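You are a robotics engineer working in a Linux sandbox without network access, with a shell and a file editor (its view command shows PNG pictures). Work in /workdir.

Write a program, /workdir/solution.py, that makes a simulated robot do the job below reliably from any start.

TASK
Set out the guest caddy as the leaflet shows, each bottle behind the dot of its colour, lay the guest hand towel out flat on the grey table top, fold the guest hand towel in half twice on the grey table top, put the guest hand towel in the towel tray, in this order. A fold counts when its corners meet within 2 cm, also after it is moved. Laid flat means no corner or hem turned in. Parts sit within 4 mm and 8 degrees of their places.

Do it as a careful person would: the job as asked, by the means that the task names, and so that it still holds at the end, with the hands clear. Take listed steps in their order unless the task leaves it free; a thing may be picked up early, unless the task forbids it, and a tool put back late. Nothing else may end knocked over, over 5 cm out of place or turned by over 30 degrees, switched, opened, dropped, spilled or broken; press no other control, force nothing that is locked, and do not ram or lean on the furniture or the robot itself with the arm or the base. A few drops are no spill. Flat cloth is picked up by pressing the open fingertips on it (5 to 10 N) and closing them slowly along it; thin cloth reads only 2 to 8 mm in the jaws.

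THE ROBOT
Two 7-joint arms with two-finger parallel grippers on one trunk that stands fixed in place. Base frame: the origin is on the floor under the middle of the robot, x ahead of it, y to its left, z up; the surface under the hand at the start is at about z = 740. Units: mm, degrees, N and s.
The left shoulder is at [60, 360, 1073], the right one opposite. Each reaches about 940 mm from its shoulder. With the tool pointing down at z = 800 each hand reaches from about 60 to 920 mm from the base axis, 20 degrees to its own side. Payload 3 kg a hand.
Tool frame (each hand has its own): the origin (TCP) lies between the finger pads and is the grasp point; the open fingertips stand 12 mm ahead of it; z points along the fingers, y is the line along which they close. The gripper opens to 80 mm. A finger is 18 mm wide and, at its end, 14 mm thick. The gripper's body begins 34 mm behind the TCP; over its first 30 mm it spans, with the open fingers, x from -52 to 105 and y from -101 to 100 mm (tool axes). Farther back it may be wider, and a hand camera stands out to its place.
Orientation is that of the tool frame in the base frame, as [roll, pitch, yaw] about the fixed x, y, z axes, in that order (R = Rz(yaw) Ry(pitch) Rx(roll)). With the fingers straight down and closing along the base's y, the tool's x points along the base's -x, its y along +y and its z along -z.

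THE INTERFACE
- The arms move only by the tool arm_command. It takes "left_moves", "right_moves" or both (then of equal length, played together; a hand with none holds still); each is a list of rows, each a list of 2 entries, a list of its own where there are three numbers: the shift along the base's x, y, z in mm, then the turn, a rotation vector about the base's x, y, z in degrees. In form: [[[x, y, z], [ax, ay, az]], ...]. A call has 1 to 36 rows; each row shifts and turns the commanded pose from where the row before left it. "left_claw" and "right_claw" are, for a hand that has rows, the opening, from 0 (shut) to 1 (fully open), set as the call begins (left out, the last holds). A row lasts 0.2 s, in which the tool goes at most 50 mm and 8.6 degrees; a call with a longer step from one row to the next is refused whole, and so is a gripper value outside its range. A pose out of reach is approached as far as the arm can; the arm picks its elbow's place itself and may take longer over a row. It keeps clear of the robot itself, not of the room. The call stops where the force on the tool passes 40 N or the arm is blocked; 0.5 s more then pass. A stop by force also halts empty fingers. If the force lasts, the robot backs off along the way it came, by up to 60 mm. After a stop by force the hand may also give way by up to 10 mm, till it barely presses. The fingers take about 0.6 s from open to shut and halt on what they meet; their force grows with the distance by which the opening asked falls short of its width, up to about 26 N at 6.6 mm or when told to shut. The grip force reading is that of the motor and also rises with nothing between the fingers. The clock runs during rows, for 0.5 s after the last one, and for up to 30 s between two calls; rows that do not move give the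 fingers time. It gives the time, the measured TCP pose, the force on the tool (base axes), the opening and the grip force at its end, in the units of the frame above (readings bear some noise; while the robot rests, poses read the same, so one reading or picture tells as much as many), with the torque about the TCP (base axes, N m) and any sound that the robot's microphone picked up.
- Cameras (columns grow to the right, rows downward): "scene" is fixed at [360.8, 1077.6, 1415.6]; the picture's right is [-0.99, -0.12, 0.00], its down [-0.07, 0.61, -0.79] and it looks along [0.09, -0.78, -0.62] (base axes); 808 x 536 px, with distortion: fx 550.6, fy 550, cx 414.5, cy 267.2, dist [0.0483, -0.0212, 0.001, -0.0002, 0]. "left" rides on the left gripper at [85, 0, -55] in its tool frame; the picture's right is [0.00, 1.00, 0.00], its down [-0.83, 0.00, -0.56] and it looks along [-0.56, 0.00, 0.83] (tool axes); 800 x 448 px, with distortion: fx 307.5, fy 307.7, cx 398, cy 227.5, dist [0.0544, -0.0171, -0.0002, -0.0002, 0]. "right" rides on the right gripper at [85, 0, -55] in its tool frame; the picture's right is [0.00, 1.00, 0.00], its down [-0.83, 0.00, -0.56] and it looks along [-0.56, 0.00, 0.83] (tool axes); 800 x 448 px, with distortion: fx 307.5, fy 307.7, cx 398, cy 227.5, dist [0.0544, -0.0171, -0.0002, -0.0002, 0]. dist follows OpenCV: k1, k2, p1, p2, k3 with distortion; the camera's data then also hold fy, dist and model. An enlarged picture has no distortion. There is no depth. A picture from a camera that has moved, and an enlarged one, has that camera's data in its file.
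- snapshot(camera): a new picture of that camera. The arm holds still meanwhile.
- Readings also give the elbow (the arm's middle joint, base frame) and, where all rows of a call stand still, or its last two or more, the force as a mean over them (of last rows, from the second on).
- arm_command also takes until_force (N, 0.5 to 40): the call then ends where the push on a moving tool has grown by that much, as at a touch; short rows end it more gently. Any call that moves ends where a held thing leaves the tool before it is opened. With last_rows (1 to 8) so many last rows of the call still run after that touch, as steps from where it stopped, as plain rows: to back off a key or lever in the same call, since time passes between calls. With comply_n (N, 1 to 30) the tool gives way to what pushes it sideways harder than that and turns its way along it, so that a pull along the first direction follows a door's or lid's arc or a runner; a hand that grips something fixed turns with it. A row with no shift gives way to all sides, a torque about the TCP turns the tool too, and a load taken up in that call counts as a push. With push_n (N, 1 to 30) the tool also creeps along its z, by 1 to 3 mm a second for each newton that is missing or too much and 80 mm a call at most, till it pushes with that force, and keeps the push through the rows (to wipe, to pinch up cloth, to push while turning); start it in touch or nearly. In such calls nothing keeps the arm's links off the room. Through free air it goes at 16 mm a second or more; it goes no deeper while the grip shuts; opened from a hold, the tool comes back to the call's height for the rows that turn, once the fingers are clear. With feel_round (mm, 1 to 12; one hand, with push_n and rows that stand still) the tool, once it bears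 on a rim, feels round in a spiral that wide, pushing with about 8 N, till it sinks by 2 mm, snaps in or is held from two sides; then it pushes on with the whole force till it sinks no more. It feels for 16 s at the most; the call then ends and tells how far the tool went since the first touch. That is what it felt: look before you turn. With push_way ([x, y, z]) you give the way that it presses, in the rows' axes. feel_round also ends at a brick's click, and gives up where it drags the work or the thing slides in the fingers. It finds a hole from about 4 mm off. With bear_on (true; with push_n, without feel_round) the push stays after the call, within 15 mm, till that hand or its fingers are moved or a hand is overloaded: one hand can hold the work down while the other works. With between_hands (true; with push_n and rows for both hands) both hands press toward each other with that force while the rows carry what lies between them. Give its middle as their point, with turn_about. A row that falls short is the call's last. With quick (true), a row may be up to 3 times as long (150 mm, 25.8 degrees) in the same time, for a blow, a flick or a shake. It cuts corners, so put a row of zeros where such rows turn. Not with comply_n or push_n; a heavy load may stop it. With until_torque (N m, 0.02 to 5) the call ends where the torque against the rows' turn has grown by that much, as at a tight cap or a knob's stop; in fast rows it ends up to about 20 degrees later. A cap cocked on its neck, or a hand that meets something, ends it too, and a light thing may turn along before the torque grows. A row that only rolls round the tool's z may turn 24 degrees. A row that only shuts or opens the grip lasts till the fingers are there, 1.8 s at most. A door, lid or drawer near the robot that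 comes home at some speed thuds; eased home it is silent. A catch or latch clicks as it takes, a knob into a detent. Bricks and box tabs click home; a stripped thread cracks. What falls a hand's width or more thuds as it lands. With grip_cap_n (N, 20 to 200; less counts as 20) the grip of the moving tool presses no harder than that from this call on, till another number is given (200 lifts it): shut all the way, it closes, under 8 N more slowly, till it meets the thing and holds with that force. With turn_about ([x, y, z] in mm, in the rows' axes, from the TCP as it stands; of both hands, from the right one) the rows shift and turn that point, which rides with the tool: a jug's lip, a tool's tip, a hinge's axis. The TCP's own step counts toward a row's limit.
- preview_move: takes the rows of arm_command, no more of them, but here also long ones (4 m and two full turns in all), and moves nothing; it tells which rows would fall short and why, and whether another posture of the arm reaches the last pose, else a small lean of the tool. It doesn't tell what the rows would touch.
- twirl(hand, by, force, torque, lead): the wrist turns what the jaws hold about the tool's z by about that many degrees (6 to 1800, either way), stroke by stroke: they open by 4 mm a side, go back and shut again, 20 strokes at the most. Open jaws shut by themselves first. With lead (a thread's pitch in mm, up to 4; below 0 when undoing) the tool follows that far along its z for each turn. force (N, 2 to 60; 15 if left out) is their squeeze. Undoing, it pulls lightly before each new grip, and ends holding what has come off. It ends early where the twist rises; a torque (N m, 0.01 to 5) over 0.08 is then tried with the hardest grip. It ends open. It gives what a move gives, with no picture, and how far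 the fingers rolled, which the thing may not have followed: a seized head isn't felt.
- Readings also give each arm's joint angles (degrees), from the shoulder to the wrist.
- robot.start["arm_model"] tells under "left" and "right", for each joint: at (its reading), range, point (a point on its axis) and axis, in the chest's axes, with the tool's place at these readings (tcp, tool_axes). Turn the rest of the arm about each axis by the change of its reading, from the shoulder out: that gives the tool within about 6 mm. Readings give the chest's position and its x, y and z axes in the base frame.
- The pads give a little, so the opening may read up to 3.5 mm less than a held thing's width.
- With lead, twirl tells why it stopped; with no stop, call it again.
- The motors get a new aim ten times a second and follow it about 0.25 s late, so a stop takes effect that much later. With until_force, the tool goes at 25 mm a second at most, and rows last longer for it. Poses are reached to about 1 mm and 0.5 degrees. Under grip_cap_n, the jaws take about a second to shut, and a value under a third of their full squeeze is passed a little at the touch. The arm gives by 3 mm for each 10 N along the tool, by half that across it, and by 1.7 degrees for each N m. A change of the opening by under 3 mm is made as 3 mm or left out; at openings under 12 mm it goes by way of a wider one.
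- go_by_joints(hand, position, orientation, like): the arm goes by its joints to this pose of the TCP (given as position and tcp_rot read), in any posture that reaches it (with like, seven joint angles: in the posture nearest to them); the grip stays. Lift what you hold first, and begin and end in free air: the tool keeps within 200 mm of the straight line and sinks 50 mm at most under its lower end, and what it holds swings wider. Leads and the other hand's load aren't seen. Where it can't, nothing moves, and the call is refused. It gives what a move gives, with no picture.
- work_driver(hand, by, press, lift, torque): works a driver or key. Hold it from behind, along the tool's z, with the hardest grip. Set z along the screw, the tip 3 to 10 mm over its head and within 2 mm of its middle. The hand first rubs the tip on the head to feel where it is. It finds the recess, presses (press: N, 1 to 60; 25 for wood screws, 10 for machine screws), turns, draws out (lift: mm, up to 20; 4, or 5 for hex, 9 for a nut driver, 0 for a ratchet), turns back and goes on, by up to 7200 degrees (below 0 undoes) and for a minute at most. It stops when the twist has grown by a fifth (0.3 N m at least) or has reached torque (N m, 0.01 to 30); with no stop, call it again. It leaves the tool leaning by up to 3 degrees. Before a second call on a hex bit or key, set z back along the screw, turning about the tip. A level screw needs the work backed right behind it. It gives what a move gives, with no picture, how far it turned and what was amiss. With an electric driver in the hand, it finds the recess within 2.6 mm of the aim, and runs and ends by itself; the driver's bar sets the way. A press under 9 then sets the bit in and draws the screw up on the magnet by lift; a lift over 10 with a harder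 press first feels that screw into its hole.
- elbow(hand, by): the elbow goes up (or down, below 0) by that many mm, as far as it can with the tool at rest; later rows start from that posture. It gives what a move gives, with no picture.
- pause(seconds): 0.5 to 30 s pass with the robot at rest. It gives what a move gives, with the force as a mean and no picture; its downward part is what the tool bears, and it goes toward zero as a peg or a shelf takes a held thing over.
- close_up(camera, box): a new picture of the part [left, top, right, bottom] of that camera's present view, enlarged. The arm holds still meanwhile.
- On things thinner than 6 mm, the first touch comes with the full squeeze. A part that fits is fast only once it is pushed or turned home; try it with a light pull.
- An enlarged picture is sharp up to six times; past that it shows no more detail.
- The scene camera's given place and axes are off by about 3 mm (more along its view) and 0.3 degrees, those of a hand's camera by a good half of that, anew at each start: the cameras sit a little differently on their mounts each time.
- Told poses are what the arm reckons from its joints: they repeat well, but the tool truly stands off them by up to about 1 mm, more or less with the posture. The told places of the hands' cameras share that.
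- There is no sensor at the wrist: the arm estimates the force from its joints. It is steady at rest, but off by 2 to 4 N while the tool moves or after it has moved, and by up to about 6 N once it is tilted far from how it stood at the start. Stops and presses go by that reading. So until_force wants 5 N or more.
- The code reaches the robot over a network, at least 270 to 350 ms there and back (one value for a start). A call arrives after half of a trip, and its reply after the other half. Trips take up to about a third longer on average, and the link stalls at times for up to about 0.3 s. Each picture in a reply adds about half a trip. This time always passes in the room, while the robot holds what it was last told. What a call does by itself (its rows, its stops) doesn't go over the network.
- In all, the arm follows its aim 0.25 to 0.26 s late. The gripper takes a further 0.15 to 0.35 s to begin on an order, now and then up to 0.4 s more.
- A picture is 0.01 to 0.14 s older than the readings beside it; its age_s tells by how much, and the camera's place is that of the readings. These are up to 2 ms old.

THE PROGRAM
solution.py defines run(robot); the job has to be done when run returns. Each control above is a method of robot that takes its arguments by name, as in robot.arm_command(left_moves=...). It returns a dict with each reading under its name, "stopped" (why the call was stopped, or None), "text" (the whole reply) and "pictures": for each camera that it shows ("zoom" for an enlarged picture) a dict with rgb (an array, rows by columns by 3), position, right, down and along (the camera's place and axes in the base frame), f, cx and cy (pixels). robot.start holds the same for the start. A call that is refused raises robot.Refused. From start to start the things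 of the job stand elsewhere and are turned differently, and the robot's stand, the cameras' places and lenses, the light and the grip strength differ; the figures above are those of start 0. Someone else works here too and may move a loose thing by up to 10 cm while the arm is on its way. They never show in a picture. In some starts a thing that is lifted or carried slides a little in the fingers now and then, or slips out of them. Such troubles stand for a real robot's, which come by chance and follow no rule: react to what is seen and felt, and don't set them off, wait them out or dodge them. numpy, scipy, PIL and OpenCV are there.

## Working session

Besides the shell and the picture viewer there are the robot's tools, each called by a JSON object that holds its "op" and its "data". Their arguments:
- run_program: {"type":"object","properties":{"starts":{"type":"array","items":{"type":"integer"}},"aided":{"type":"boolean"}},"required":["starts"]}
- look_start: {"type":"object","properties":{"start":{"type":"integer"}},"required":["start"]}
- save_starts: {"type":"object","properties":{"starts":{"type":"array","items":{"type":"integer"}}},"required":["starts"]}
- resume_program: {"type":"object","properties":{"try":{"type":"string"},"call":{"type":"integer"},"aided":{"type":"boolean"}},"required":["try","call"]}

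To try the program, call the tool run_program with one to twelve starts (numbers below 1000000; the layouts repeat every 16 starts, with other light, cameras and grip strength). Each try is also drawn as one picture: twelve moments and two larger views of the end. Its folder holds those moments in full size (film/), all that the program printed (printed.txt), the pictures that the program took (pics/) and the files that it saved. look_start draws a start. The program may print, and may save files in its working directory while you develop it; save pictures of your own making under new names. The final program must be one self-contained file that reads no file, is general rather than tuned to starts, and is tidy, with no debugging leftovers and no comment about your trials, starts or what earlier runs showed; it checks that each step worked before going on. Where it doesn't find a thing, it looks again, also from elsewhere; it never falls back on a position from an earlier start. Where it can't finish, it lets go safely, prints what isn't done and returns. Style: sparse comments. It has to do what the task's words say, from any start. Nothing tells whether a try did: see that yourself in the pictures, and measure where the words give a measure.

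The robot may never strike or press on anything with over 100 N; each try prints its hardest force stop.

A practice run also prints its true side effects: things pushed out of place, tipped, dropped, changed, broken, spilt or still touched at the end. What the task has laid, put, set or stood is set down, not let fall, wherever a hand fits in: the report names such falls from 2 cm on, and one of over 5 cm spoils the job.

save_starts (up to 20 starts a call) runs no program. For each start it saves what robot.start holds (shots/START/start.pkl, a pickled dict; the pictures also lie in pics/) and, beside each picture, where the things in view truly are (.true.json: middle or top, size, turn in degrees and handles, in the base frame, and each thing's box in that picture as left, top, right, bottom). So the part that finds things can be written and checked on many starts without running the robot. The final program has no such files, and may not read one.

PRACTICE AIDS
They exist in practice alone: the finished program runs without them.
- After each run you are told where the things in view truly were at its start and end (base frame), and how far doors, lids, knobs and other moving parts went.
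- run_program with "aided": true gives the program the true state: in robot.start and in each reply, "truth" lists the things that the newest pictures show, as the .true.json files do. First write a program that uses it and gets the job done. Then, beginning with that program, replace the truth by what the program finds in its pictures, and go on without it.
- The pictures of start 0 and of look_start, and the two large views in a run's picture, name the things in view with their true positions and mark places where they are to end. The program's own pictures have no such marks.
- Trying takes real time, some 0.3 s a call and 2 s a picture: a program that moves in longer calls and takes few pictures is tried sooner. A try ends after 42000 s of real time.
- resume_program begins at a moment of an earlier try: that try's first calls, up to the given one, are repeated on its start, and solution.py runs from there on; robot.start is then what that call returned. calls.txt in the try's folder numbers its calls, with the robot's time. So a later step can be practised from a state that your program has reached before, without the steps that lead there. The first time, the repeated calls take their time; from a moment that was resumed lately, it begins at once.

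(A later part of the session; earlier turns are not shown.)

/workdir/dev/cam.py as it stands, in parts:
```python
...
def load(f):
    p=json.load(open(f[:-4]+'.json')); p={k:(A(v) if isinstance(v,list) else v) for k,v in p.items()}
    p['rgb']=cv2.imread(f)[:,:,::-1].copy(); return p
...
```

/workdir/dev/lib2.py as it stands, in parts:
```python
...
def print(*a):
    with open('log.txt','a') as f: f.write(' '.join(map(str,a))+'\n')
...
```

```bash
cd /workdir; cat src/e_caddy.py
```

```text
# ---------------------------------------------------------------- the caddy

Plan = namedtuple("Plan", "cost hand pick place start goal")
HOVER, CARRY = 70.0, 125.0
NUDGES = [(0, 0), (0, 0), (0, 1), (0, -1), (1, 0.4), (-1, -0.4), (1, -0.8), (-1, 0.8)]
OUTLOOKS = [(-100, 0), (-60, -190), (-60, 190), (-220, 0), (-60, 450)]


class Caddy:
    def __init__(self, bench):
        self.bench, self.arms, self.eyes, self.parts = bench, bench.arms, bench.eyes, bench.parts
        self.brush, self.dish, self.soap = self.parts[4:]

    def read_dots(self, view):
        hues = view.hue[view.index(view.pixels(carry(self.bench.caddy, DOTS)))]
        order = min(itertools.permutations(range(3)),
                    key=lambda order: sum(abs(wrap(hues[i] - COLOURS[c][0])) for i, c in zip(order, BOTTLE_COLOURS)))
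        for part, i in zip(self.parts, order):
            part.seat = vec(BOTTLE_HOLE_X, DOTS[i][1], CADDY_FLOOR)

    def seat(self, part):
        return self.bench.caddy @ rigid(np.eye(3), part.seat)

    # ---- seeing

    def taller(self, part):
        top = part.block(part.frame).top
        return [body for p in self.parts if p.frame is not None and p.block(p.frame).top > top + 12 for body in p.bodies()]

    def refit(self, part, view, close=False):
        view = view.without(self.taller(part))
        frame, score = fit(part.shape, part.frame, [view], part.freedoms(part.frame, 8), part.middle())
        if close and part.strayed and score < 0.5:
            guesses = [frame] + [frame @ rigid(turn(y=180), (0, 0, part.height))] * (part.round and not stands(frame))
            frame, score = max((fit(part.shape, guess, [view], part.leeway(guess), part.middle()) for guess in guesses),
                               key=lambda found: found[1])
        good = score > 0.38 and (part.shape.matches(view, frame) > 0.5 or close and score > 0.45)
        part.frame, part.strayed = frame if good else None, part.strayed or not good
        return good

    def likely_spots(self):
        middle = self.bench.caddy[:2, 3]
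        spots = lattice(((self.bench.edge or 150) - 30, middle[0] + 130), (middle[1] - 350, middle[1] + 620), step=4)
        if self.bench.leaflet is None:
            return spots
        local = carry(np.linalg.inv(self.bench.leaflet), at_height(spots, TABLE))
        return spots[(local[:, 0] < 0) | (np.abs(local[:, 1]) > 260)]

    def detect(self, part, view):
        """Finds a part that is still as it was laid ready."""
        z, rotations = part.rests[0]
        found = search(part.shape, [view], self.likely_spots(), z, rotations, part.freedoms(rotations[0], 8)[:3])
        part.frame = next((frame for score, colour, frame in found if score > 0.45 and colour > 0.6), None)

    def recover(self, part, views):
        """Finds a part that may have fallen onto anything; that takes two views."""
        spots, best = self.likely_spots(), (0.47, None)
        colours = [probes[0][0] for probes in (part.shape.probes, part.shape.fallen)]
        shown = np.any([views[0].shows(colour, at_height(spots, TABLE + 30)) for colour in colours], 0)
        spots = spots[cKDTree(spots[shown]).query(spots, distance_upper_bound=part.height + 30)[0] < math.inf]
        for (z, rotations), lift in itertools.product(part.rests, (0, 10, 30)):
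            for *_, frame in search(part.shape, views, spots, z + lift, rotations, on_table(6, 5), 0.6, 2):
                for roll in (0, -110, 110) if part is self.brush else (0,):
                    rolled = frame @ upright((0, 0), 0, roll)
                    middle = carry(rolled, (0, 0, part.height / 2))
                    rolled, score = fit(part.shape, rolled, views, part.leeway(rolled), middle)
                    if score > best[0] and min(part.shape.matches(view, rolled) for view in views) > 0.35:
                        best = score, rolled
        part.frame = best[1]
        if part.frame is not None:
            part.frame[2, 3] += max(0, TABLE - carry(part.frame, part.outline())[:, 2].min())

    def note_rest(self):
        frame = self.brush.frame
        if frame is not None and not stands(frame) and abs(frame[2, 3] - 757) < 3 and frame[2, 1] > 0.8:
            self.bench.rest = [Block(carry(frame, (0, 0, z)), TABLE + top, (half, 16), heading(frame[:, 2]))
                               for z, top, half in ((60, 6, 40), (27, 18, 7), (93, 18, 7))]

    def survey(self, wanted, view=None):
        """Brings the places of the loose parts up to date; looks from more places for the wanted one."""
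        views = []
        for shift in OUTLOOKS:
            views.append(view or self.bench.look_at(self.bench.caddy[:2, 3] + shift))
            view, loose = None, [part for part in self.parts if not part.home]
            if len(views) == 1:
                self.bench.spot_caddy(views[0])
                self.bench.spot_cloth(views[0])
                for part in loose:
                    if part.frame is not None:
                        self.refit(part, views[0])
            for part in [part for part in loose if part.frame is None]:
                if not part.strayed:
                    self.detect(part, views[-1])
                for earlier in views[:-1]:
                    if part.frame is None and (part is wanted or part.strayed and len(views) == 2):
                        self.recover(part, [earlier, views[-1]])
            if wanted.frame is not None and (len(views) > 1 or all(part.frame is not None for part in loose)):
                break
        self.note_rest()

    def is_home(self, part, view):
        self.bench.spot_caddy(view, part.bodies(self.seat(part)))
        seat = self.seat(part) @ upright((0, 0), -2 * (part is self.soap))
        freedoms, within = part.freedoms(seat, 4) + [slide((0, 0, 1), 2)], 4
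        if part is self.dish:
            freedoms, within = on_table(3) + [slide((0, 0, 1), 3), pivot((1, 0, 0), 5), pivot((0, 1, 0), 8)], 6.5
        frame, score = fit(part.shape, seat, [view], freedoms, carry(seat, (0, 0, 8)))
        error = frame[:3, 3] - seat[:3, 3]
        part.home = score > 0.3 and norm(error[:2]) < within and abs(error[2]) < 5.5 and norm(frame[:2, 2]) < 0.06
        part.frame = seat if part.home else None
        return part.home

    def see_brush_in_hole(self, view):
        """It may lean there."""
        seat = self.seat(self.brush)
        about = carry(seat, (0, 0, 13))
        frame, _ = fit(BRUSH, seat, [view], [pivot(axis, 7) for axis in np.eye(3)[:2]], about)
        frame, score = fit_brush(view, frame, about)
        return frame if score > 0.15 else None

    def still_home(self, part, view):
        frame, score = fit(part.shape, part.frame, [view.without(self.taller(part))], part.freedoms(part.frame, 4))
        return score > 0.2 and part.shape.matches(view, frame) > 0.25 and norm((frame - part.frame)[:2, 3]) < 7

    def look_over(self):
        """Notes the parts that no view shows in their places any more."""
        doubted = [part for part in self.parts if part.home and part is not self.brush
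                   and not (part is self.dish and self.soap.home)]
        for shift in OUTLOOKS[:4]:
            if doubted:
                view = self.bench.look_at(self.bench.caddy[:2, 3] + shift, 400)
                self.bench.spot_caddy(view)
                doubted = [part for part in doubted if not self.still_home(part, view)]
        for part in doubted:
            part.frame, part.home, part.strayed = None, False, True
        if self.brush.home:
            self.right_brush(1.35)

    # ---- planning

    def holds(self, hand, part, frame, grip, gap, blocks):
        """(cost, pose, frame) for each way to hold the part there with this grip."""
        found = []
        for angle in part.turns:
            turned = frame @ upright((0, 0), 0, angle)
            pose = pose_of(hand, turned @ grip)
            cost = strain(hand, pose) + strain(hand, moved(pose, z=HOVER)) + 0.05 * norm(pose[4:])
            if cost < math.inf and norm(pose[4:]) < 88:
                cost += crowding(pose, gap, blocks, [part.block(frame)])
                found.append((cost, pose, turned))
        return [hold for hold in found if hold[0] < math.inf]

    def options(self, part, start, goals, blocks):
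        found = []
        for hand, (extra, grip) in itertools.product(HANDS, part.grips):
            picks = self.holds(hand, part, start, grip, part.spread, blocks)
            if not picks:
                continue
            places = [hold for goal in goals for hold in self.holds(hand, part, goal, grip, part.width + 9, blocks)]
            yaw = self.arms.pose(hand)[3]
            plans = [Plan(extra + first + second + 0.03 * abs(pick[3] - place[3]) + 0.02 * abs(pick[3] - yaw)
                          + 30 * (hand == "left"), hand, pick, place, start, goal)
                     for first, pick, _ in picks for second, place, goal in places]
            found += sorted(plans, key=lambda plan: plan.cost)[:3]
        return sorted(found, key=lambda plan: plan.cost)

    def checked(self, plans):
        for plan in plans[:10]:
            hand, hover = plan.hand, moved(plan.pick, z=HOVER)
            self.bench.park(OTHER[hand])
            path = self.arms.route(hand, self.arms.pose(hand), hover, self.bench.headroom()) + [plan.pick]
            path += self.arms.route(hand, plan.pick, plan.place, max(plan.pick[2], plan.place[2]) + HOVER)
            if self.arms.can_follow({hand: path}):
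                return plan
        return None

    def free_frames(self, part, blocks):
        """Frames on the open table from which the part can be put into the caddy."""
        middle, edge = self.bench.caddy[:2, 3], self.bench.edge or 390
        spots = lattice((edge + 80, middle[0] + 60), (middle[1] - 260, middle[1] + 360), step=30)
        room = np.min([block.beside(spots) for block in blocks], 0)
        ease = np.minimum(room, 75) - 0.3 * np.abs(norm(spots - SHOULDER["right"][:2], axis=1) - 520).clip(130)
        frames, chosen = [], []
        for spot in spots[np.argsort(-ease)]:
            if len(chosen) < 6 and all(norm(spot - other) > 55 for other in chosen):
                chosen.append(spot)
                if part is self.brush:
                    frames += [self.squared(part, rigid(lying(a), vec(spot - 84 * way(a), TABLE + 5.7)), part.frame)
                               for a in range(0, 360, 30)]
                else:
                    frames += [upright(spot, TABLE, a) for a in range(0, 180, 180 if part.round else 45)]
        rated = []
        for frame in frames:
            points = carry(frame, part.outline())
            clear = min(points[:, 0].min() - edge - 40, *(block.distance(points) for block in blocks))
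            tried = any(norm((frame - old)[:3, 3]) < 45 and frame[:3, 2] @ old[:3, 2] > 0.9 for old in part.dead_ends)
            plans = self.options(part, frame, self.seats(part), blocks) if clear > 10 and not tried else []
            rated += [(plans[0].cost - min(clear, 25), frame, plans[:2])] if plans else []
        return list(itertools.islice((frame for _, frame, plans in sorted(rated, key=cost_of)[:20] if self.checked(plans)), 8))

    def squared(self, part, frame, like):
        """The jaws roll a lying brush onto its back or its side, whichever is nearer."""
        if part is not self.brush or stands(frame):
            return frame
        roll, wanted = (math.degrees(math.atan2(f[2, 0], f[2, 1])) for f in (frame, like))
        return frame @ upright((0, 0), 0, 90 * np.clip(round(wanted / 90), -1, 1) - roll)

    def seats(self, part):
        on_its_side = part is self.brush and abs(part.frame[2, 0]) > 0.7
        return [self.seat(part) @ upright((0, 0), 0, yaw) for yaw in range(0, 360, 90 if on_its_side else 360)]

    def obstacles(self, part):
        return self.bench.blocks(part) + [Heap(self.bench.cloth, TABLE + 20, 9)]

    def plan(self, part):
        """A plan, and whether it ends in the caddy or on a better spot of the table."""
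        start, blocks = self.squared(part, part.frame, part.frame), self.obstacles(part)
        plan = self.checked(self.options(part, start, self.seats(part), blocks))
        if plan:
            return plan, True
        part.dead_ends.append(start)
        return self.checked(self.options(part, start, self.free_frames(part, blocks), blocks)), False

    def carrying_height(self, part, hand, goal, held):
        """As low as leaves room under the part and round the hand all the way."""
        start, blocks = self.arms.pose(hand), self.obstacles(part)
        for height in max(start[2], goal[2] + part.rim + 22) + np.arange(0, CARRY, 20):
            path = [pose for pose in self.arms.route(hand, moved(start, z=height - start[2]), goal, height)
                    if pose[2] >= height]
            path = np.vstack([np.linspace(a, b, 10) for a, b in zip([moved(start, z=height - start[2])] + path, path)])
            points = np.vstack([carry(frame_of(pose) @ held, part.outline()) for pose in path]) - (0, 0, 14)
            if (min(block.distance(points) for block in blocks) > 6
                    and all(crowding(pose, part.width, blocks) < 10 for pose in path)):
                break
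        return height

    # ---- handling

    def grasp(self, part, hand, pose):
        arms = self.arms
        arms.move(hand, moved(pose, z=45), moved(pose, z=45), moved(pose, z=45), gap=part.spread)
        arms.move(hand, pose, step=8, until_force=10)
        if arms.pose(hand)[2] < pose[2] + 3:
            arms.settle(hand, pose)
            arms.hold([hand], gap=0, grip_cap_n=20)
            if self.holding(part, hand):
                return True
        self.let_go(hand)
        return False

    def pick(self, part, plan):
        self.arms.travel(plan.hand, moved(plan.pick, z=HOVER), self.bench.headroom(), gap=80)
        if not self.refit(part, self.eyes.look(plan.hand), close=True):
            return False
        if part.frame[:3, 2] @ plan.start[:3, 2] < 0:
            return False
        shift = self.squared(part, part.frame, plan.start) @ np.linalg.inv(plan.start)
        part.frame, part.strayed = None, True
        return self.grasp(part, plan.hand, pose_of(plan.hand, shift @ frame_of(plan.pick)))

    def holding(self, part, hand):
        return 0.5 * part.width < self.arms.gap(hand) < part.width + 7

    def let_go(self, hand):
        self.arms.hold([hand], gap=max(self.arms.gap(hand), 0) + 9)
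        pose = self.arms.pose(hand)
        if norm(pose[4:]) > 45:
            pose[:3] -= 32 * axes(pose)[:, 2]
        self.arms.move(hand, pose, moved(pose, z=85 - 0.5 * norm(pose[4:])), step=25)
        self.arms.hold([hand], gap=80)

    def gauge(self, part, hand, held, view):
        """The part's frame in the tool's, as this picture shows it; None if it doesn't."""
        tool = self.arms.frame(hand)
        x, y, z = tool[:3, :3].T
        best = 0.22, None
        for slip, swing in ((0, 4), (0, 20), (12, 12), (22, 12))[:2 + 2 * (part.height > 50)]:
            freedoms = [slide(x, 4), slide(z, 7 if slip else 4), pivot(y, swing), slide(y, 1.5)]
            freedoms += [pivot(x, min(swing + 2, 8))] * (part in (self.dish, self.soap))
            frame, score = fit(part.shape, upright((0, 0), -slip) @ tool @ held, [view], freedoms, tool[:3, 3])
            if score > best[0] + 0.08:
                best = score, np.linalg.inv(tool) @ frame
            if score > 0.55:
                break
        return best[1]

    def gauge_brush(self, hand, held):
        """The held brush is seen end-on by its own hand's camera, so the other one looks at it."""
        arms, other = self.arms, OTHER[hand]
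        shown = vec(540, 170 * SIDE[hand], 1040, -180 * SIDE[hand], 60, 0)
        if not arms.travel(hand, shown, 1020, step=40) and not self.holding(self.brush, hand):
            return None
        middle = carry(arms.frame(hand) @ held, (0, 0, 90))
        arms.travel(other, looking(middle, 370, 90 * SIDE[hand], 64), 1080)
        seen = self.gauge(self.brush, hand, held, self.eyes.look(other))
        self.bench.park(other)
        if seen is None:
            return None
        slip = carry(held @ np.linalg.inv(seen), np.zeros(3))
        return rigid(seen[:3, :3], seen[:3, 3] + seen[:3, :3] @ held[:3, :3].T @ slip * (norm(slip) < 4.5))

    def aim(self, part, hand, held):
        """Looks at the held part and the caddy under it; gives the part's frame in the tool's."""
        view = self.eyes.look(hand)
        if part is not self.brush:
            held = self.gauge(part, hand, held, view)
        if held is not None:
            tool = self.arms.frame(hand)
            hidden = part.bodies(tool @ held)
            if part is self.brush:
                frame, score = fit(CADDY, self.bench.caddy, [view.without(hidden + self.bench.bodies())],
                                   [slide(vec(unit(tool[:2, 1]), 0), 4)])
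                self.bench.caddy = frame if score > 0.3 else self.bench.caddy
            else:
                self.bench.spot_caddy(view, hidden)
        return held

    def lower(self, hand, pose, force=6):
        """Gives the height above the pose at which the hand came to a stop."""
        self.arms.move(hand, moved(pose, z=-2), step=4, until_force=force)
        return self.arms.pose(hand)[2] - pose[2]

    def stir(self, hand, pose, rim):
        """Sinks in small circles, so that the part finds the way in by itself."""
        self.arms.move(hand, *[moved(pose, 1.7 * way(60 * k), rim + 2 - k / 5) for k in range(30)], until_force=9)

    def insert(self, part, plan, held):
        arms, hand = self.arms, plan.hand
        place = np.linalg.inv(self.bench.caddy) @ plan.goal
        if part is self.brush and not stands(plan.start):
            held = self.gauge_brush(hand, held)
        for attempt, nudge in enumerate([(0, 0)] * 2 + NUDGES):
            if held is not None and 0 < attempt < 4 and self.holding(part, hand):
                held = self.aim(part, hand, held)
            if held is None or not self.holding(part, hand):
                return False
            pose = pose_of(hand, self.bench.caddy @ place @ np.linalg.inv(held))
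            pose = moved(pose, vec(nudge) * (1.0 if part is self.dish else 2.8))
            above = moved(pose, z=part.rim + (25, 14, 7)[min(attempt, 2)])
            if norm((arms.pose(hand) - pose)[:2]) > 15:
                height = self.carrying_height(part, hand, pose, held)
                if not arms.travel(hand, moved(pose, z=height - pose[2]), height, step=30) or attempt:
                    continue
            if attempt == 0:
                continue
            arms.move(hand, moved(above, z=max(arms.pose(hand)[2] - above[2], 0)), above, above, step=30)
            arms.settle(hand, above)
            if attempt > 1:
                if part is self.dish:
                    self.stir(hand, pose, part.rim)
                short = self.lower(hand, pose)
                if 3 < short < part.rim - 6 or short > part.rim + 4:
                    short = self.lower(hand, pose, 9)
                if short < (6 if part is self.soap else 3.5):
                    return True
                arms.move(hand, above)
        return False

    def set_down(self, part, hand, pose, held):
        self.arms.travel(hand, moved(pose, z=35), self.carrying_height(part, hand, moved(pose, z=20), held), step=30)
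        self.lower(hand, pose, 8)

    def right_brush(self, lenience=1.0):
        """Looks at the brush in its hole from above, and sets it straight by its head where it needs that."""
        arms, brush = self.arms, self.brush
        hand = HANDS[int(self.seat(brush)[1, 3] < 60)]
        for tries in range(6):
            brush.frame = self.seat(brush)
            hover = eased({hand: vec(carry(brush.frame, (0, 0, 226)), -90 * SIDE[hand], 0, 0)})[hand]
            self.bench.park(OTHER[hand])
            arms.travel(hand, hover, self.bench.headroom(), gap=80)
            view = self.eyes.look(hand)
            self.bench.spot_caddy(view)
            brush.frame, seat = self.see_brush_in_hole(view), self.seat(brush)
            brush.home, brush.strayed = brush.frame is not None, True
            if not brush.home:
                break
            off = max(norm(carry(brush.frame - seat, (0, 4, 84))[:2]) / 3.2, abs(heading(seat[:3, :3].T @ brush.frame[:3, 0])) / 7.5)
            if off < lenience + 0.05 * tries:
                break
            plan = tries < 5 and self.checked(self.options(brush, brush.frame, [seat], self.obstacles(brush)))
            if plan and arms.travel(plan.hand, moved(plan.pick, z=HOVER)) and self.grasp(brush, plan.hand, plan.pick):
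                arms.move(plan.hand, moved(plan.pick, z=2), moved(plan.place, z=2), step=5)
                arms.settle(plan.hand, plan.place)
                self.let_go(plan.hand)

    def put_in(self, part):
        plan, direct = self.plan(part)
        if not plan or not self.pick(part, plan):
            return plan is not None
        arms, hand = self.arms, plan.hand
        taken, held = arms.pose(hand), np.linalg.inv(frame_of(plan.place)) @ plan.goal
        arms.move(hand, moved(taken, z=25), step=12)
        done = direct and self.insert(part, plan, held)
        if not done and self.holding(part, hand):
            self.set_down(part, hand, taken if direct else plan.place, held)
        self.let_go(hand)
        if done and part is self.brush:
            self.right_brush()
        elif done and not self.is_home(part, self.eyes.look(hand)) and part is not self.dish:
            self.is_home(part, self.bench.look_at(self.seat(part)[:2, 3] - (30, 0), 340))
        return True

    def missing(self):
        return [part.name for part in self.parts if not part.home]

    def set_out(self, view=None):
        """Goes through the parts as long as that gets further; gives the names of those that aren't in place."""
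        for _ in range(4):
            before = self.missing()
            for part in self.parts:
                for _ in range(8):
                    if part.home or part is self.soap and not self.dish.home:
                        break
                    self.survey(part, view)
                    view = None
                    if part.frame is None or not self.put_in(part):
                        break
            if before and not self.missing():
                self.look_over()
            if self.missing() in (before, []):
                break
        return self.missing()
```

```bash
cd /workdir; grep -v "PREVIEW" runs/034_start158/log.txt | cut -c1-240 | sed -n 16,70p; python - <<'E'
import json,glob
for f in sorted(glob.glob('runs/034_start158/truth_*.json')):
    d=json.load(open(f)); d=d if isinstance(d,list) else list(d.values())
    for t in d:
        if isinstance(t,dict) and t.get('name','').endswith('toothbrush'): print(f[-8:-5],{k:t[k] for k in t if k in('centre','yaw','tilt','foot_top_z','size')})
E
sed -n 120,165p runs/034_start158/calls.txt | cut -c1-200; ls runs/034_start158/pics | sed -n 1,200p | tr '\n' ' '
```

```text
122 202.2 plan toothbrush -> [Plan(92 right [ 285. -192.  767.   90.    0.  -30.] [ 457. -450.  756.   90.   -0.  -30.]) False]   cpu4
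  STOP 134 234.8 stopped in row 1 (right hand): the force on the tool passed its limit at 40 N (the readings are from after the stop); the commanded pose is now the measured one
136 238.3 put_in toothbrush -> True [0.75]  cpu5
149 246.1 plan toothbrush -> [Plan(63 right [ 445. -451.  775.   91.   -0.   14.] [ 599. -450.  753.   90.    0.    0.]) False]   cpu4
160 300.0 put_in toothbrush -> True [0.49, 0.73]  cpu4
214 307.2 plan toothbrush -> [None False]   cpu5
214 307.2 put_in toothbrush -> False   cpu5
217 356.0 plan soap dish -> [Plan(47 right [317. -38. 761. 123.  -5.   8.] [ 501. -105.  769.    0.   10.    0.]) True]   
  STOP 235 394.1 stopped in row 30 (right hand): the force on the tool changed by as much as was asked; the commanded pose now lies on the row's line, as far along as the tool g
  STOP 236 395.4 stopped in row 1 (right hand): the force on the tool changed by as much as was asked; the commanded pose now lies on the row's line, as far along as the tool go
240 400.9 is_home soap dish . -> True [0.51, 0.7] T[505.0, -145.0] z748.0 tilt0 yaw90.0 seat[ 503.6 -144.7] 
240 400.9 put_in soap dish -> True [0.66, 0.66, 0.53, 0.68, 0.56]  
243 404.0 plan soap -> [Plan(52 right [ 342. -168.  763.  183.  -10.   -1.] [ 501. -145.  778.   -0.   10.   -0.]) True]   
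267 448.5 is_home soap . -> True [0.47, 0.78] T[506.0, -145.0] z753.0 tilt0 yaw-89.0 seat[ 504.  -145.2] 
267 448.5 put_in soap -> True [0.85, 0.83, 0.46, 0.46, 0.38]  cpu3
322 479.6 plan toothbrush -> [Plan(18 right [ 450. -535.  762.   91.   -0.    3.] [411. -53. 754. 120.  -2.   4.]) False]   cpu5
331 501.6 put_in toothbrush -> True [0.54]  cpu5
344 508.8 plan toothbrush -> [Plan(62 right [ 442. -451.  766.   95.   -1.    9.] [316.  53. 753.  90.   0.   0.]) False]   cpu4
355 562.5 put_in toothbrush -> True [0.68]  cpu4
368 569.6 plan toothbrush -> [Plan(63 right [ 442. -451.  766.   95.   -1.    9.] [372. -36. 753.  90.   0.   0.]) False]   cpu4
376 619.7 put_in toothbrush -> True [0.66]  cpu5
381 626.7 plan toothbrush -> [Plan(15 right [ 456. -535.  761.   95.   -2.   19.] [ 582. -304.  899.   90.   -0.  -75.]) True]   
392 678.3 put_in toothbrush -> True [0.36, 0.45]  
397 685.5 plan toothbrush -> [Plan(15 right [ 456. -532.  762.   95.   -2.   21.] [ 582. -304.  899.   90.    0.  -75.]) True]   
405 730.7 put_in toothbrush -> True [0.31, 0.46]  
410 737.8 plan toothbrush -> [Plan(7 right [ 460. -531.  756.   95.   -1.   16.] [ 582. -312.  899.   90.    0.  -75.]) True]   
  STOP 414 774.3 stopped in row 6 (right hand): the force on the tool changed by as much as was asked; the commanded pose now lies on the row's line, as far along as the tool go
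417 779.8 put_in toothbrush -> True [0.43, 0.49]  
422 787.0 plan toothbrush -> [Plan(15 right [ 460. -536.  761.   96.   -2.   20.] [ 582. -304.  899.   90.   -0.  -75.]) True]   
  STOP 426 823.9 stopped in row 6 (right hand): the force on the tool changed by as much as was asked; the commanded pose now lies on the row's line, as far along as the tool go
440 861.4 put_in toothbrush -> True [0.38, 0.49, 0.12, 0.66]  
452 871.1 plan toothbrush -> [None False]   cpu3
452 871.1 put_in toothbrush -> False   cpu3
452 871.1 set_out -> [toothbrush] [0.74, 0.71, 0.71, 0.25, 0.73]  cpu305
CRASH l.draw_aside()
    ~~~~~~~~~~~~~~~~^^
  File "solution.py", line 2331, in g
    n=len(LAST); t0=time.process_time(); r=f(s,*a,**k); dt=time.process_time()-t0
                                           ~^^^^^^^^^^
  File "solution.py", line 1971, in draw_aside
    outline, middle = self.look(), self.bench.caddy[:2, 3]
                      ~~~~~~~~~^^
  File "solution.py", line 2429, in look
    if SPY.t>LIMIT: raise GiveUp('time')
                    ^^^^^^^^^^^^^^^^^^^^
<run_path>.GiveUp: time

004 {'centre': [287.0, -214.0, 761.0], 'size': [18.0, 12.0, 168.0], 'yaw': 0.0, 'tilt': 90, 'foot_top_z': [751.0, 771.0]}
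006 {'centre': [287.0, -214.0, 761.0], 'size': [18.0, 12.0, 168.0], 'yaw': 0.0, 'tilt': 90, 'foot_top_z': [751.0, 771.0]}
007 {'centre': [287.0, -214.0, 761.0], 'size': [18.0, 12.0, 168.0], 'yaw': 0.0, 'tilt': 90, 'foot_top_z': [751.0, 771.0]}
010 {'centre': [287.0, -214.0, 761.0], 'size': [18.0, 12.0, 168.0], 'yaw': 0.0, 'tilt': 90, 'foot_top_z': [751.0, 771.0]}
017 {'centre': [287.0, -214.0, 761.0], 'size': [18.0, 12.0, 168.0], 'yaw': 0.0, 'tilt': 90, 'foot_top_z': [750.0, 771.0]}
022 {'centre': [287.0, -214.0, 761.0], 'size': [18.0, 12.0, 168.0], 'yaw': 0.0, 'tilt': 90, 'foot_top_z': [750.0, 771.0]}
031 {'centre': [287.0, -214.0, 761.0], 'size': [18.0, 12.0, 168.0], 'yaw': 0.0, 'tilt': 90, 'foot_top_z': [750.0, 771.0]}
033 {'centre': [287.0, -214.0, 761.0], 'size': [18.0, 12.0, 168.0], 'yaw': 0.0, 'tilt': 90, 'foot_top_z': [750.0, 771.0]}
036 {'centre': [287.0, -214.0, 761.0], 'size': [18.0, 12.0, 168.0], 'yaw': 0.0, 'tilt': 90, 'foot_top_z': [750.0, 771.0]}
045 {'centre': [287.0, -214.0, 761.0], 'size': [18.0, 12.0, 168.0], 'yaw': 0.0, 'tilt': 90, 'foot_top_z': [750.0, 771.0]}
050 {'centre': [287.0, -214.0, 761.0], 'size': [18.0, 12.0, 168.0], 'yaw': 0.0, 'tilt': 90, 'foot_top_z': [750.0, 771.0]}
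059 {'centre': [287.0, -214.0, 761.0], 'size': [18.0, 12.0, 168.0], 'yaw': 0.0, 'tilt': 90, 'foot_top_z': [750.0, 771.0]}
061 {'centre': [287.0, -214.0, 761.0], 'size': [18.0, 12.0, 168.0], 'yaw': 0.0, 'tilt': 90, 'foot_top_z': [750.0, 771.0]}
064 {'centre': [287.0, -214.0, 761.0], 'size': [18.0, 12.0, 168.0], 'yaw': 0.0, 'tilt': 90, 'foot_top_z': [750.0, 771.0]}
073 {'centre': [287.0, -214.0, 761.0], 'size': [18.0, 12.0, 168.0], 'yaw': 0.0, 'tilt': 90, 'foot_top_z': [750.0, 771.0]}
076 {'centre': [287.0, -214.0, 761.0], 'size': [18.0, 12.0, 168.0], 'yaw': 0.0, 'tilt': 90, 'foot_top_z': [750.0, 771.0]}
085 {'centre': [287.0, -214.0, 761.0], 'size': [18.0, 12.0, 168.0], 'yaw': 0.0, 'tilt': 90, 'foot_top_z': [750.0, 771.0]}
087 {'centre': [287.0, -214.0, 761.0], 'size': [18.0, 12.0, 168.0], 'yaw': 0.0, 'tilt': 90, 'foot_top_z': [750.0, 771.0]}
090 {'centre': [287.0, -214.0, 761.0], 'size': [18.0, 12.0, 168.0], 'yaw': 0.0, 'tilt': 90, 'foot_top_z': [750.0, 771.0]}
097 {'centre': [287.0, -214.0, 761.0], 'size': [18.0, 12.0, 168.0], 'yaw': 0.0, 'tilt': 90, 'foot_top_z': [750.0, 771.0]}
102 {'centre': [287.0, -214.0, 761.0], 'size': [18.0, 12.0, 168.0], 'yaw': 0.0, 'tilt': 90, 'foot_top_z': [750.0, 771.0]}
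111 {'centre': [287.0, -214.0, 761.0], 'size': [18.0, 12.0, 168.0], 'yaw': 0.0, 'tilt': 90, 'foot_top_z': [750.0, 771.0]}
113 {'centre': [287.0, -214.0, 761.0], 'size': [18.0, 12.0, 168.0], 'yaw': 0.0, 'tilt': 90, 'foot_top_z': [750.0, 771.0]}
124 {'centre': [287.0, -214.0, 761.0], 'size': [18.0, 12.0, 168.0], 'yaw': 0.0, 'tilt': 90, 'foot_top_z': [750.0, 771.0]}
138 {'centre': [445.0, -471.0, 746.0], 'size': [18.0, 12.0, 168.0], 'yaw': 0.0, 'tilt': 90, 'foot_top_z': [739.0, 753.0]}
140 {'centre': [445.0, -471.0, 746.0], 'size': [18.0, 12.0, 168.0], 'yaw': 0.0, 'tilt': 90, 'foot_top_z': [739.0, 753.0]}
151 {'centre': [445.0, -471.0, 746.0], 'size': [18.0, 12.0, 168.0], 'yaw': 0.0, 'tilt': 90, 'foot_top_z': [739.0, 753.0]}
162 {'centre': [443.0, -471.0, 746.0], 'size': [18.0, 12.0, 168.0], 'yaw': 1.0, 'tilt': 90, 'foot_top_z': [739.0, 753.0]}
164 {'centre': [443.0, -471.0, 746.0], 'size': [18.0, 12.0, 168.0], 'yaw': 1.0, 'tilt': 90, 'foot_top_z': [739.0, 753.0]}
216 {'centre': [443.0, -471.0, 746.0], 'size': [18.0, 12.0, 168.0], 'yaw': 1.0, 'tilt': 90, 'foot_top_z': [739.0, 753.0]}
219 {'centre': [443.0, -471.0, 746.0], 'size': [18.0, 12.0, 168.0], 'yaw': 1.0, 'tilt': 90, 'foot_top_z': [739.0, 753.0]}
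227 {'centre': [443.0, -471.0, 746.0], 'size': [18.0, 12.0, 168.0], 'yaw': 1.0, 'tilt': 90, 'foot_top_z': [739.0, 753.0]}
230 {'centre': [443.0, -471.0, 746.0], 'size': [18.0, 12.0, 168.0], 'yaw': 1.0, 'tilt': 90, 'foot_top_z': [739.0, 753.0]}
240 {'centre': [443.0, -471.0, 746.0], 'size': [18.0, 12.0, 168.0], 'yaw': 1.0, 'tilt': 90, 'foot_top_z': [739.0, 753.0]}
242 {'centre': [443.0, -471.0, 746.0], 'size': [18.0, 12.0, 168.0], 'yaw': 1.0, 'tilt': 90, 'foot_top_z': [739.0, 753.0]}
245 {'centre': [443.0, -471.0, 746.0], 'size': [18.0, 12.0, 168.0], 'yaw': 1.0, 'tilt': 90, 'foot_top_z': [739.0, 753.0]}
254 {'centre': [443.0, -471.0, 746.0], 'size': [18.0, 12.0, 168.0], 'yaw': 1.0, 'tilt': 90, 'foot_top_z': [739.0, 753.0]}
258 {'centre': [443.0, -471.0, 746.0], 'size': [18.0, 12.0, 168.0], 'yaw': 1.0, 'tilt': 90, 'foot_top_z': [739.0, 753.0]}
267 {'centre': [443.0, -471.0, 746.0], 'size': [18.0, 12.0, 168.0], 'yaw': 1.0, 'tilt': 90, 'foot_top_z': [739.0, 753.0]}
269 {'centre': [443.0, -471.0, 746.0], 'size': [18.0, 12.0, 168.0], 'yaw': 1.0, 'tilt': 90, 'foot_top_z': [739.0, 753.0]}
324 {'centre': [443.0, -471.0, 746.0], 'size': [18.0, 12.0, 168.0], 'yaw': 1.0, 'tilt': 90, 'foot_top_z': [739.0, 753.0]}
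333 {'centre': [444.0, -471.0, 746.0], 'size': [18.0, 12.0, 168.0], 'yaw': 5.0, 'tilt': 90, 'foot_top_z': [739.0, 753.0]}
335 {'centre': [444.0, -471.0, 746.0], 'size': [18.0, 12.0, 168.0], 'yaw': 5.0, 'tilt': 90, 'foot_top_z': [739.0, 753.0]}
346 {'centre': [444.0, -471.0, 746.0], 'size': [18.0, 12.0, 168.0], 'yaw': 5.0, 'tilt': 90, 'foot_top_z': [739.0, 753.0]}
357 {'centre': [444.0, -471.0, 746.0], 'size': [18.0, 12.0, 168.0], 'yaw': 5.0, 'tilt': 90, 'foot_top_z': [739.0, 753.0]}
359 {'centre': [444.0, -471.0, 746.0], 'size': [18.0, 12.0, 168.0], 'yaw': 5.0, 'tilt': 90, 'foot_top_z': [739.0, 753.0]}
370 {'centre': [444.0, -471.0, 746.0], 'size': [18.0, 12.0, 168.0], 'yaw': 5.0, 'tilt': 90, 'foot_top_z': [739.0, 753.0]}
378 {'centre': [444.0, -471.0, 746.0], 'size': [18.0, 12.0, 168.0], 'yaw': 5.0, 'tilt': 90, 'foot_top_z': [739.0, 753.0]}
380 {'centre': [444.0, -471.0, 746.0], 'size': [18.0, 12.0, 168.0], 'yaw': 5.0, 'tilt': 90, 'foot_top_z': [739.0, 753.0]}
383 {'centre': [444.0, -471.0, 746.0], 'size': [18.0, 12.0, 168.0], 'yaw': 5.0, 'tilt': 90, 'foot_top_z': [739.0, 753.0]}
394 {'centre': [444.0, -471.0, 746.0], 'size': [18.0, 12.0, 168.0], 'yaw': 5.0, 'tilt': 90, 'foot_top_z': [739.0, 753.0]}
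396 {'centre': [444.0, -471.0, 746.0], 'size': [18.0, 12.0, 168.0], 'yaw': 5.0, 'tilt': 90, 'foot_top_z': [739.0, 753.0]}
399 {'centre': [444.0, -471.0, 746.0], 'size': [18.0, 12.0, 168.0], 'yaw': 5.0, 'tilt': 90, 'foot_top_z': [739.0, 753.0]}
407 {'centre': [449.0, -471.0, 746.0], 'size': [18.0, 12.0, 168.0], 'yaw': 5.0, 'tilt': 90, 'foot_top_z': [739.0, 753.0]}
409 {'centre': [449.0, -471.0, 746.0], 'size': [18.0, 12.0, 168.0], 'yaw': 5.0, 'tilt': 90, 'foot_top_z': [739.0, 753.0]}
412 {'centre': [449.0, -471.0, 746.0], 'size': [18.0, 12.0, 168.0], 'yaw': 5.0, 'tilt': 90, 'foot_top_z': [739.0, 753.0]}
419 {'centre': [447.0, -471.0, 746.0], 'size': [18.0, 12.0, 168.0], 'yaw': 6.0, 'tilt': 90, 'foot_top_z': [739.0, 753.0]}
421 {'centre': [447.0, -471.0, 746.0], 'size': [18.0, 12.0, 168.0], 'yaw': 6.0, 'tilt': 90, 'foot_top_z': [739.0, 753.0]}
424 {'centre': [447.0, -471.0, 746.0], 'size': [18.0, 12.0, 168.0], 'yaw': 6.0, 'tilt': 90, 'foot_top_z': [739.0, 753.0]}
435 {'centre': [569.0, -172.0, 971.0], 'size': [18.0, 12.0, 168.0], 'yaw': 92.0, 'tilt': 8, 'foot_top_z': [887.0, 1055.0]}
442 {'centre': [494.0, -244.0, 759.0], 'size': [18.0, 12.0, 168.0], 'yaw': -31.0, 'tilt': 98, 'foot_top_z': [738.0, 780.0]}
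444 {'centre': [494.0, -244.0, 759.0], 'size': [18.0, 12.0, 168.0], 'yaw': -31.0, 'tilt': 98, 'foot_top_z': [738.0, 780.0]}
120 209.7 s preview_move
121 210.0 s preview_move
122 210.5 s preview_move
123 214.9 s arm_command
124 215.3 s snapshot
125 217.1 s arm_command
126 219.7 s arm_command
127 221.0 s arm_command
128 222.2 s arm_command
129 223.5 s arm_command
130 225.1 s arm_command
131 226.6 s arm_command
132 230.6 s arm_command
133 233.3 s arm_command
134 234.8 s arm_command
135 236.4 s arm_command
136 238.3 s arm_command
137 243.3 s arm_command
138 243.6 s snapshot
139 246.1 s arm_command
140 246.4 s snapshot
141 276.9 s preview_move
142 277.3 s preview_move
143 277.7 s preview_move
144 278.0 s preview_move
145 278.4 s preview_move
146 278.7 s preview_move
147 279.1 s preview_move
148 279.4 s preview_move
149 279.9 s preview_move
150 283.9 s arm_command
151 284.3 s snapshot
152 286.3 s arm_command
153 289.0 s arm_command
154 290.3 s arm_command
155 291.5 s arm_command
156 292.8 s arm_command
157 294.6 s arm_command
158 296.1 s arm_command
159 297.9 s arm_command
160 300.0 s arm_command
161 304.3 s arm_command
162 304.7 s snapshot
163 307.2 s arm_command
164 307.5 s snapshot
165 332.7 s preview_move
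000_left.json 000_left.png 000_right.json 000_right.png 000_scene.json 000_scene.png 005_right.json 005_right.png 008_right.json 008_right.png 009_left.json 009_left.png 013_right.json 013_right.png 022_right.json 022_right.png 028_right.json 028_right.png 039_right.json 039_right.png 041_right.json 041_right.png 046_right.json 046_right.png 057_right.json 057_right.png 063_right.json 063_right.png 074_right.json 074_right.png 077_right.json 077_right.png 081_right.json 081_right.png 092_right.json 092_right.png 095_right.json 095_right.png 106_right.json 106_right.png 108_right.json 108_right.png 112_right.json 112_right.png 120_right.json 120_right.png 126_right.json 126_right.png 136_right.json 136_right.png 139_right.json 139_right.png 151_right.json 151_right.png 167_right.json 167_right.png 169_right.json 169_right.png 181_right.json 181_right.png 193_right.json 193_right.png 196_right.json 196_right.png 250_right.json 250_right.png 253_right.json 253_right.png 262_right.json 262_right.png 265_right.json 265_right.png 276_right.json 276_right.png 278_right.json 278_right.png 281_right.json 281_right.png 291_right.json 291_right.png 295_right.json 295_right.png 305_right.json 305_right.png 307_right.json 307_right.png 364_right.json 364_right.png 373_right.json 373_right.png 375_right.json 375_right.png 387_right.json 387_right.png 398_right.json 398_right.png 401_right.json 401_right.png 413_right.json 413_right.png 421_right.json 421_right.png 423_right.json 423_right.png 427_right.json 427_right.png 438_right.json 438_right.png 440_right.json 440_right.png 444_right.json 444_right.png 452_right.json 452_right.png 454_right.json 454_right.png 458_right.json 458_right.png 465_right.json 465_right.png 467_right.json 467_right.png 471_right.json 471_right.png 482_left.json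 482_left.png 490_right.json 490_right.png 492_right.json 492_right.png 
```

```bash
cd /workdir; cat src/c_things.py | sed -n 95,202p
```

```text
    layers = [(BRUSH.bodies[0], 1), (BRUSH_HEAD, 1), (BRUSH.bodies[2], 2)]

    def placed(angles):
        lean = turn(*angles[:2])
        return rigid(lean, about - lean @ about) @ frame @ upright((0, 0), 0, angles[2])

    def misfit(angles):
        brush, canvas = placed(angles), np.zeros(merits[0].shape, np.uint8)
        for body, colour in layers[::1 if (view.eye - brush[:3, 3]) @ brush[:3, 1] > 2 else -1]:
            pixels = 2 * (view.pixels(carry(brush, body)) - low) + 0.5
            cv2.fillConvexPoly(canvas, cv2.convexHull(np.int32(16 * pixels)), colour, shift=4)
        return -merits[0][canvas == 1].sum() - merits[1][canvas == 2].sum(), np.count_nonzero(canvas)

    simplex = np.vstack([np.zeros(3), np.diag([2, 2, 20])])
    best = min((minimize(lambda angles: misfit(angles)[0], np.zeros(3), method="Nelder-Mead",
                         options={"initial_simplex": simplex + (0, 0, yaw), "maxfev": 70}) for yaw in range(0, 360, 45)),
               key=lambda result: result.fun)
    return placed(best.x), -best.fun / (misfit(best.x)[1] + 1)


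def lying(yaw):
    """A thing's z axis along the table toward yaw, with its y axis up."""
    return turn(z=yaw + 90) @ turn(x=90)


def from_above(tips, pitch):
    """A grip with the lowest edge of the fingertips at this point of the thing."""
    rotation = turn(y=pitch) @ DOWNWARD
    return rigid(rotation, vec(tips) + (0, 0, 9 * abs(rotation[2, 0])) - FINGERTIP * rotation[:, 2])


def along_brush(where, tilt, side, low, roll=0):
    """A grip from the side of the bristles, or so far round; a low one leaves room for the table under the brush."""
    rotation = turn(x=tilt - 90) @ turn(z=side) @ DOWNWARD
    reach = FINGERTIP * abs(rotation[1, 2]) + 9 * abs(rotation[1, 0])
    across = 6 * np.sign(roll) * (where > 140)
    return upright((0, 0), 0, roll) @ rigid(rotation, (across, reach - 4.7 if low else 1, where))


def end_on(height, pitch, yaw=0, back=0.0):
    rotation = turn(z=yaw) @ turn(y=pitch) @ DOWNWARD
    return rigid(rotation, vec(0, 0, height) - back * rotation[:, 2])


class Part:
    """A loose part. Grips are (cost, the tool's frame in the part's); turns about z leave it looking the same.
    Rests are the (height, rotations) in which it may be found. It goes to its seat, over a rim that much higher."""

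    def __init__(self, name, shape, size, width, spread, grips, turns, rests, seat=None, rim=26.4):
        self.name, self.shape, self.width, self.spread, self.seat, self.rim = name, shape, width, spread, seat, rim
        self.half, self.radius, self.height = vec(size[:2]), size[2], size[3]
        self.grips, self.turns, self.rests, self.round = grips, turns, rests, len(turns) > 2
        self.frame, self.home, self.strayed, self.dead_ends = None, False, False, []

    def middle(self):
        return carry(self.frame, (0, 0, self.height / 2))

    def bodies(self, frame=None):
        return [carry(self.frame if frame is None else frame, body) for body in self.shape.bodies]

    def outline(self):
        return np.vstack([*self.shape.bodies, lattice((0, 0), (0, 0), (0, self.height))])

    def block(self, frame):
        if stands(frame):
            return Block(frame[:3, 3], frame[2, 3] + self.height, self.half, heading(frame[:, 0]), self.radius)
        middle = carry(frame, (0, 0, self.height / 2))
        return Block(middle, middle[2] + self.radius, (self.height / 2 - self.radius, 0), heading(frame[:, 2]), self.radius)

    def freedoms(self, frame, span):
        if stands(frame):
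            return on_table(span, 0 if self.round else 9)
        return on_table(span, 5) + [pivot(frame[:3, 2], 20)] * (not self.round)

    def leeway(self, frame):
        """The freedoms of a part that may rest on other things."""
        level = np.eye(3)[:2] if stands(frame) else [vec(left_of(unit(frame[:2, 2])), 0)]
        return self.freedoms(frame, 3) + [slide((0, 0, 1), 8)] + [pivot(axis, 12) for axis in level]


def round_part(name, shape, radius, height, grip_height, seat=None):
    grips = [(0.4 * abs(pitch), end_on(grip_height + abs(pitch) / 5, pitch)) for pitch in range(-48, 49, 12)]
    grips += [(30 + rise, end_on(grip_height - 6 + rise, pitch, back=3)) for pitch in (-76, -67, 67, 76) for rise in (0, 20)]
    rests = [(TABLE, [np.eye(3)]), (TABLE + radius, [lying(a) for a in range(0, 360, 10)])]
    return Part(name, shape, (0, 0, radius, height), 2 * radius, 2 * radius + 22, grips, range(0, 360, 15), rests, seat)


def make_parts():
    """In the leaflet's order."""
    flat = [(TABLE, [turn(z=a) for a in range(0, 180, 12)])]
    pitches = (0, -10, 10, -20, 20, -30, 30)
    by_head = [(0.5 * abs(tilt - 15) + 8 * low, along_brush(151, tilt, 90, low, roll))
               for tilt in (0, 5, 10, 15, 20, 25) for low in (False, True) for roll in (0, -90, 90)]
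    by_handle = [(60 + abs(tilt) / 2, along_brush(62, tilt, side, True, roll))
                 for tilt in (0, -15, 15, -30, 30) for side in (90, -90) for roll in (0, -90, 90)]
    by_top = [(0.4 * abs(pitch), end_on(156, pitch, side)) for pitch in (0, -15, 15, -30, 30) for side in (90, -90)]
    brush_rests = [(z, [lying(a) for a in range(0, 360, 5)]) for z in (757, TABLE + 5.7)]
    return [round_part(colour + " bottle", bottle_shape(colour), 15, 92, 64) for colour in BOTTLE_COLOURS] + [
        round_part("beaker", BEAKER, 26, 85, 70, vec(BEAKER_HOLE, CADDY_FLOOR)),
        Part("toothbrush", BRUSH, (0, 0, 6, 168), 10.5, 30, by_head + by_handle + by_top, [0], brush_rests,
             vec(BRUSH_HOLE, CADDY_FLOOR)),
        Part("soap dish", DISH, (19, 36, 6, 16), 3.6, 20, [(0.8 * abs(p), from_above((0, 40.1, 8), p)) for p in pitches],
             [0, 180], flat, vec(DISH_SEAT, CADDY_FLOOR), 6),
        Part("soap", SOAP, (14, 29, 4, 22), 66, 80,
             [(0.8 * abs(p) + 60 * rise, from_above((0, 0, 10 + 4.5 * rise), p)) for p in pitches for rise in (0, 1)],
             [0, 180], flat, vec(DISH_SEAT, CADDY_FLOOR + 7), 9)]
```

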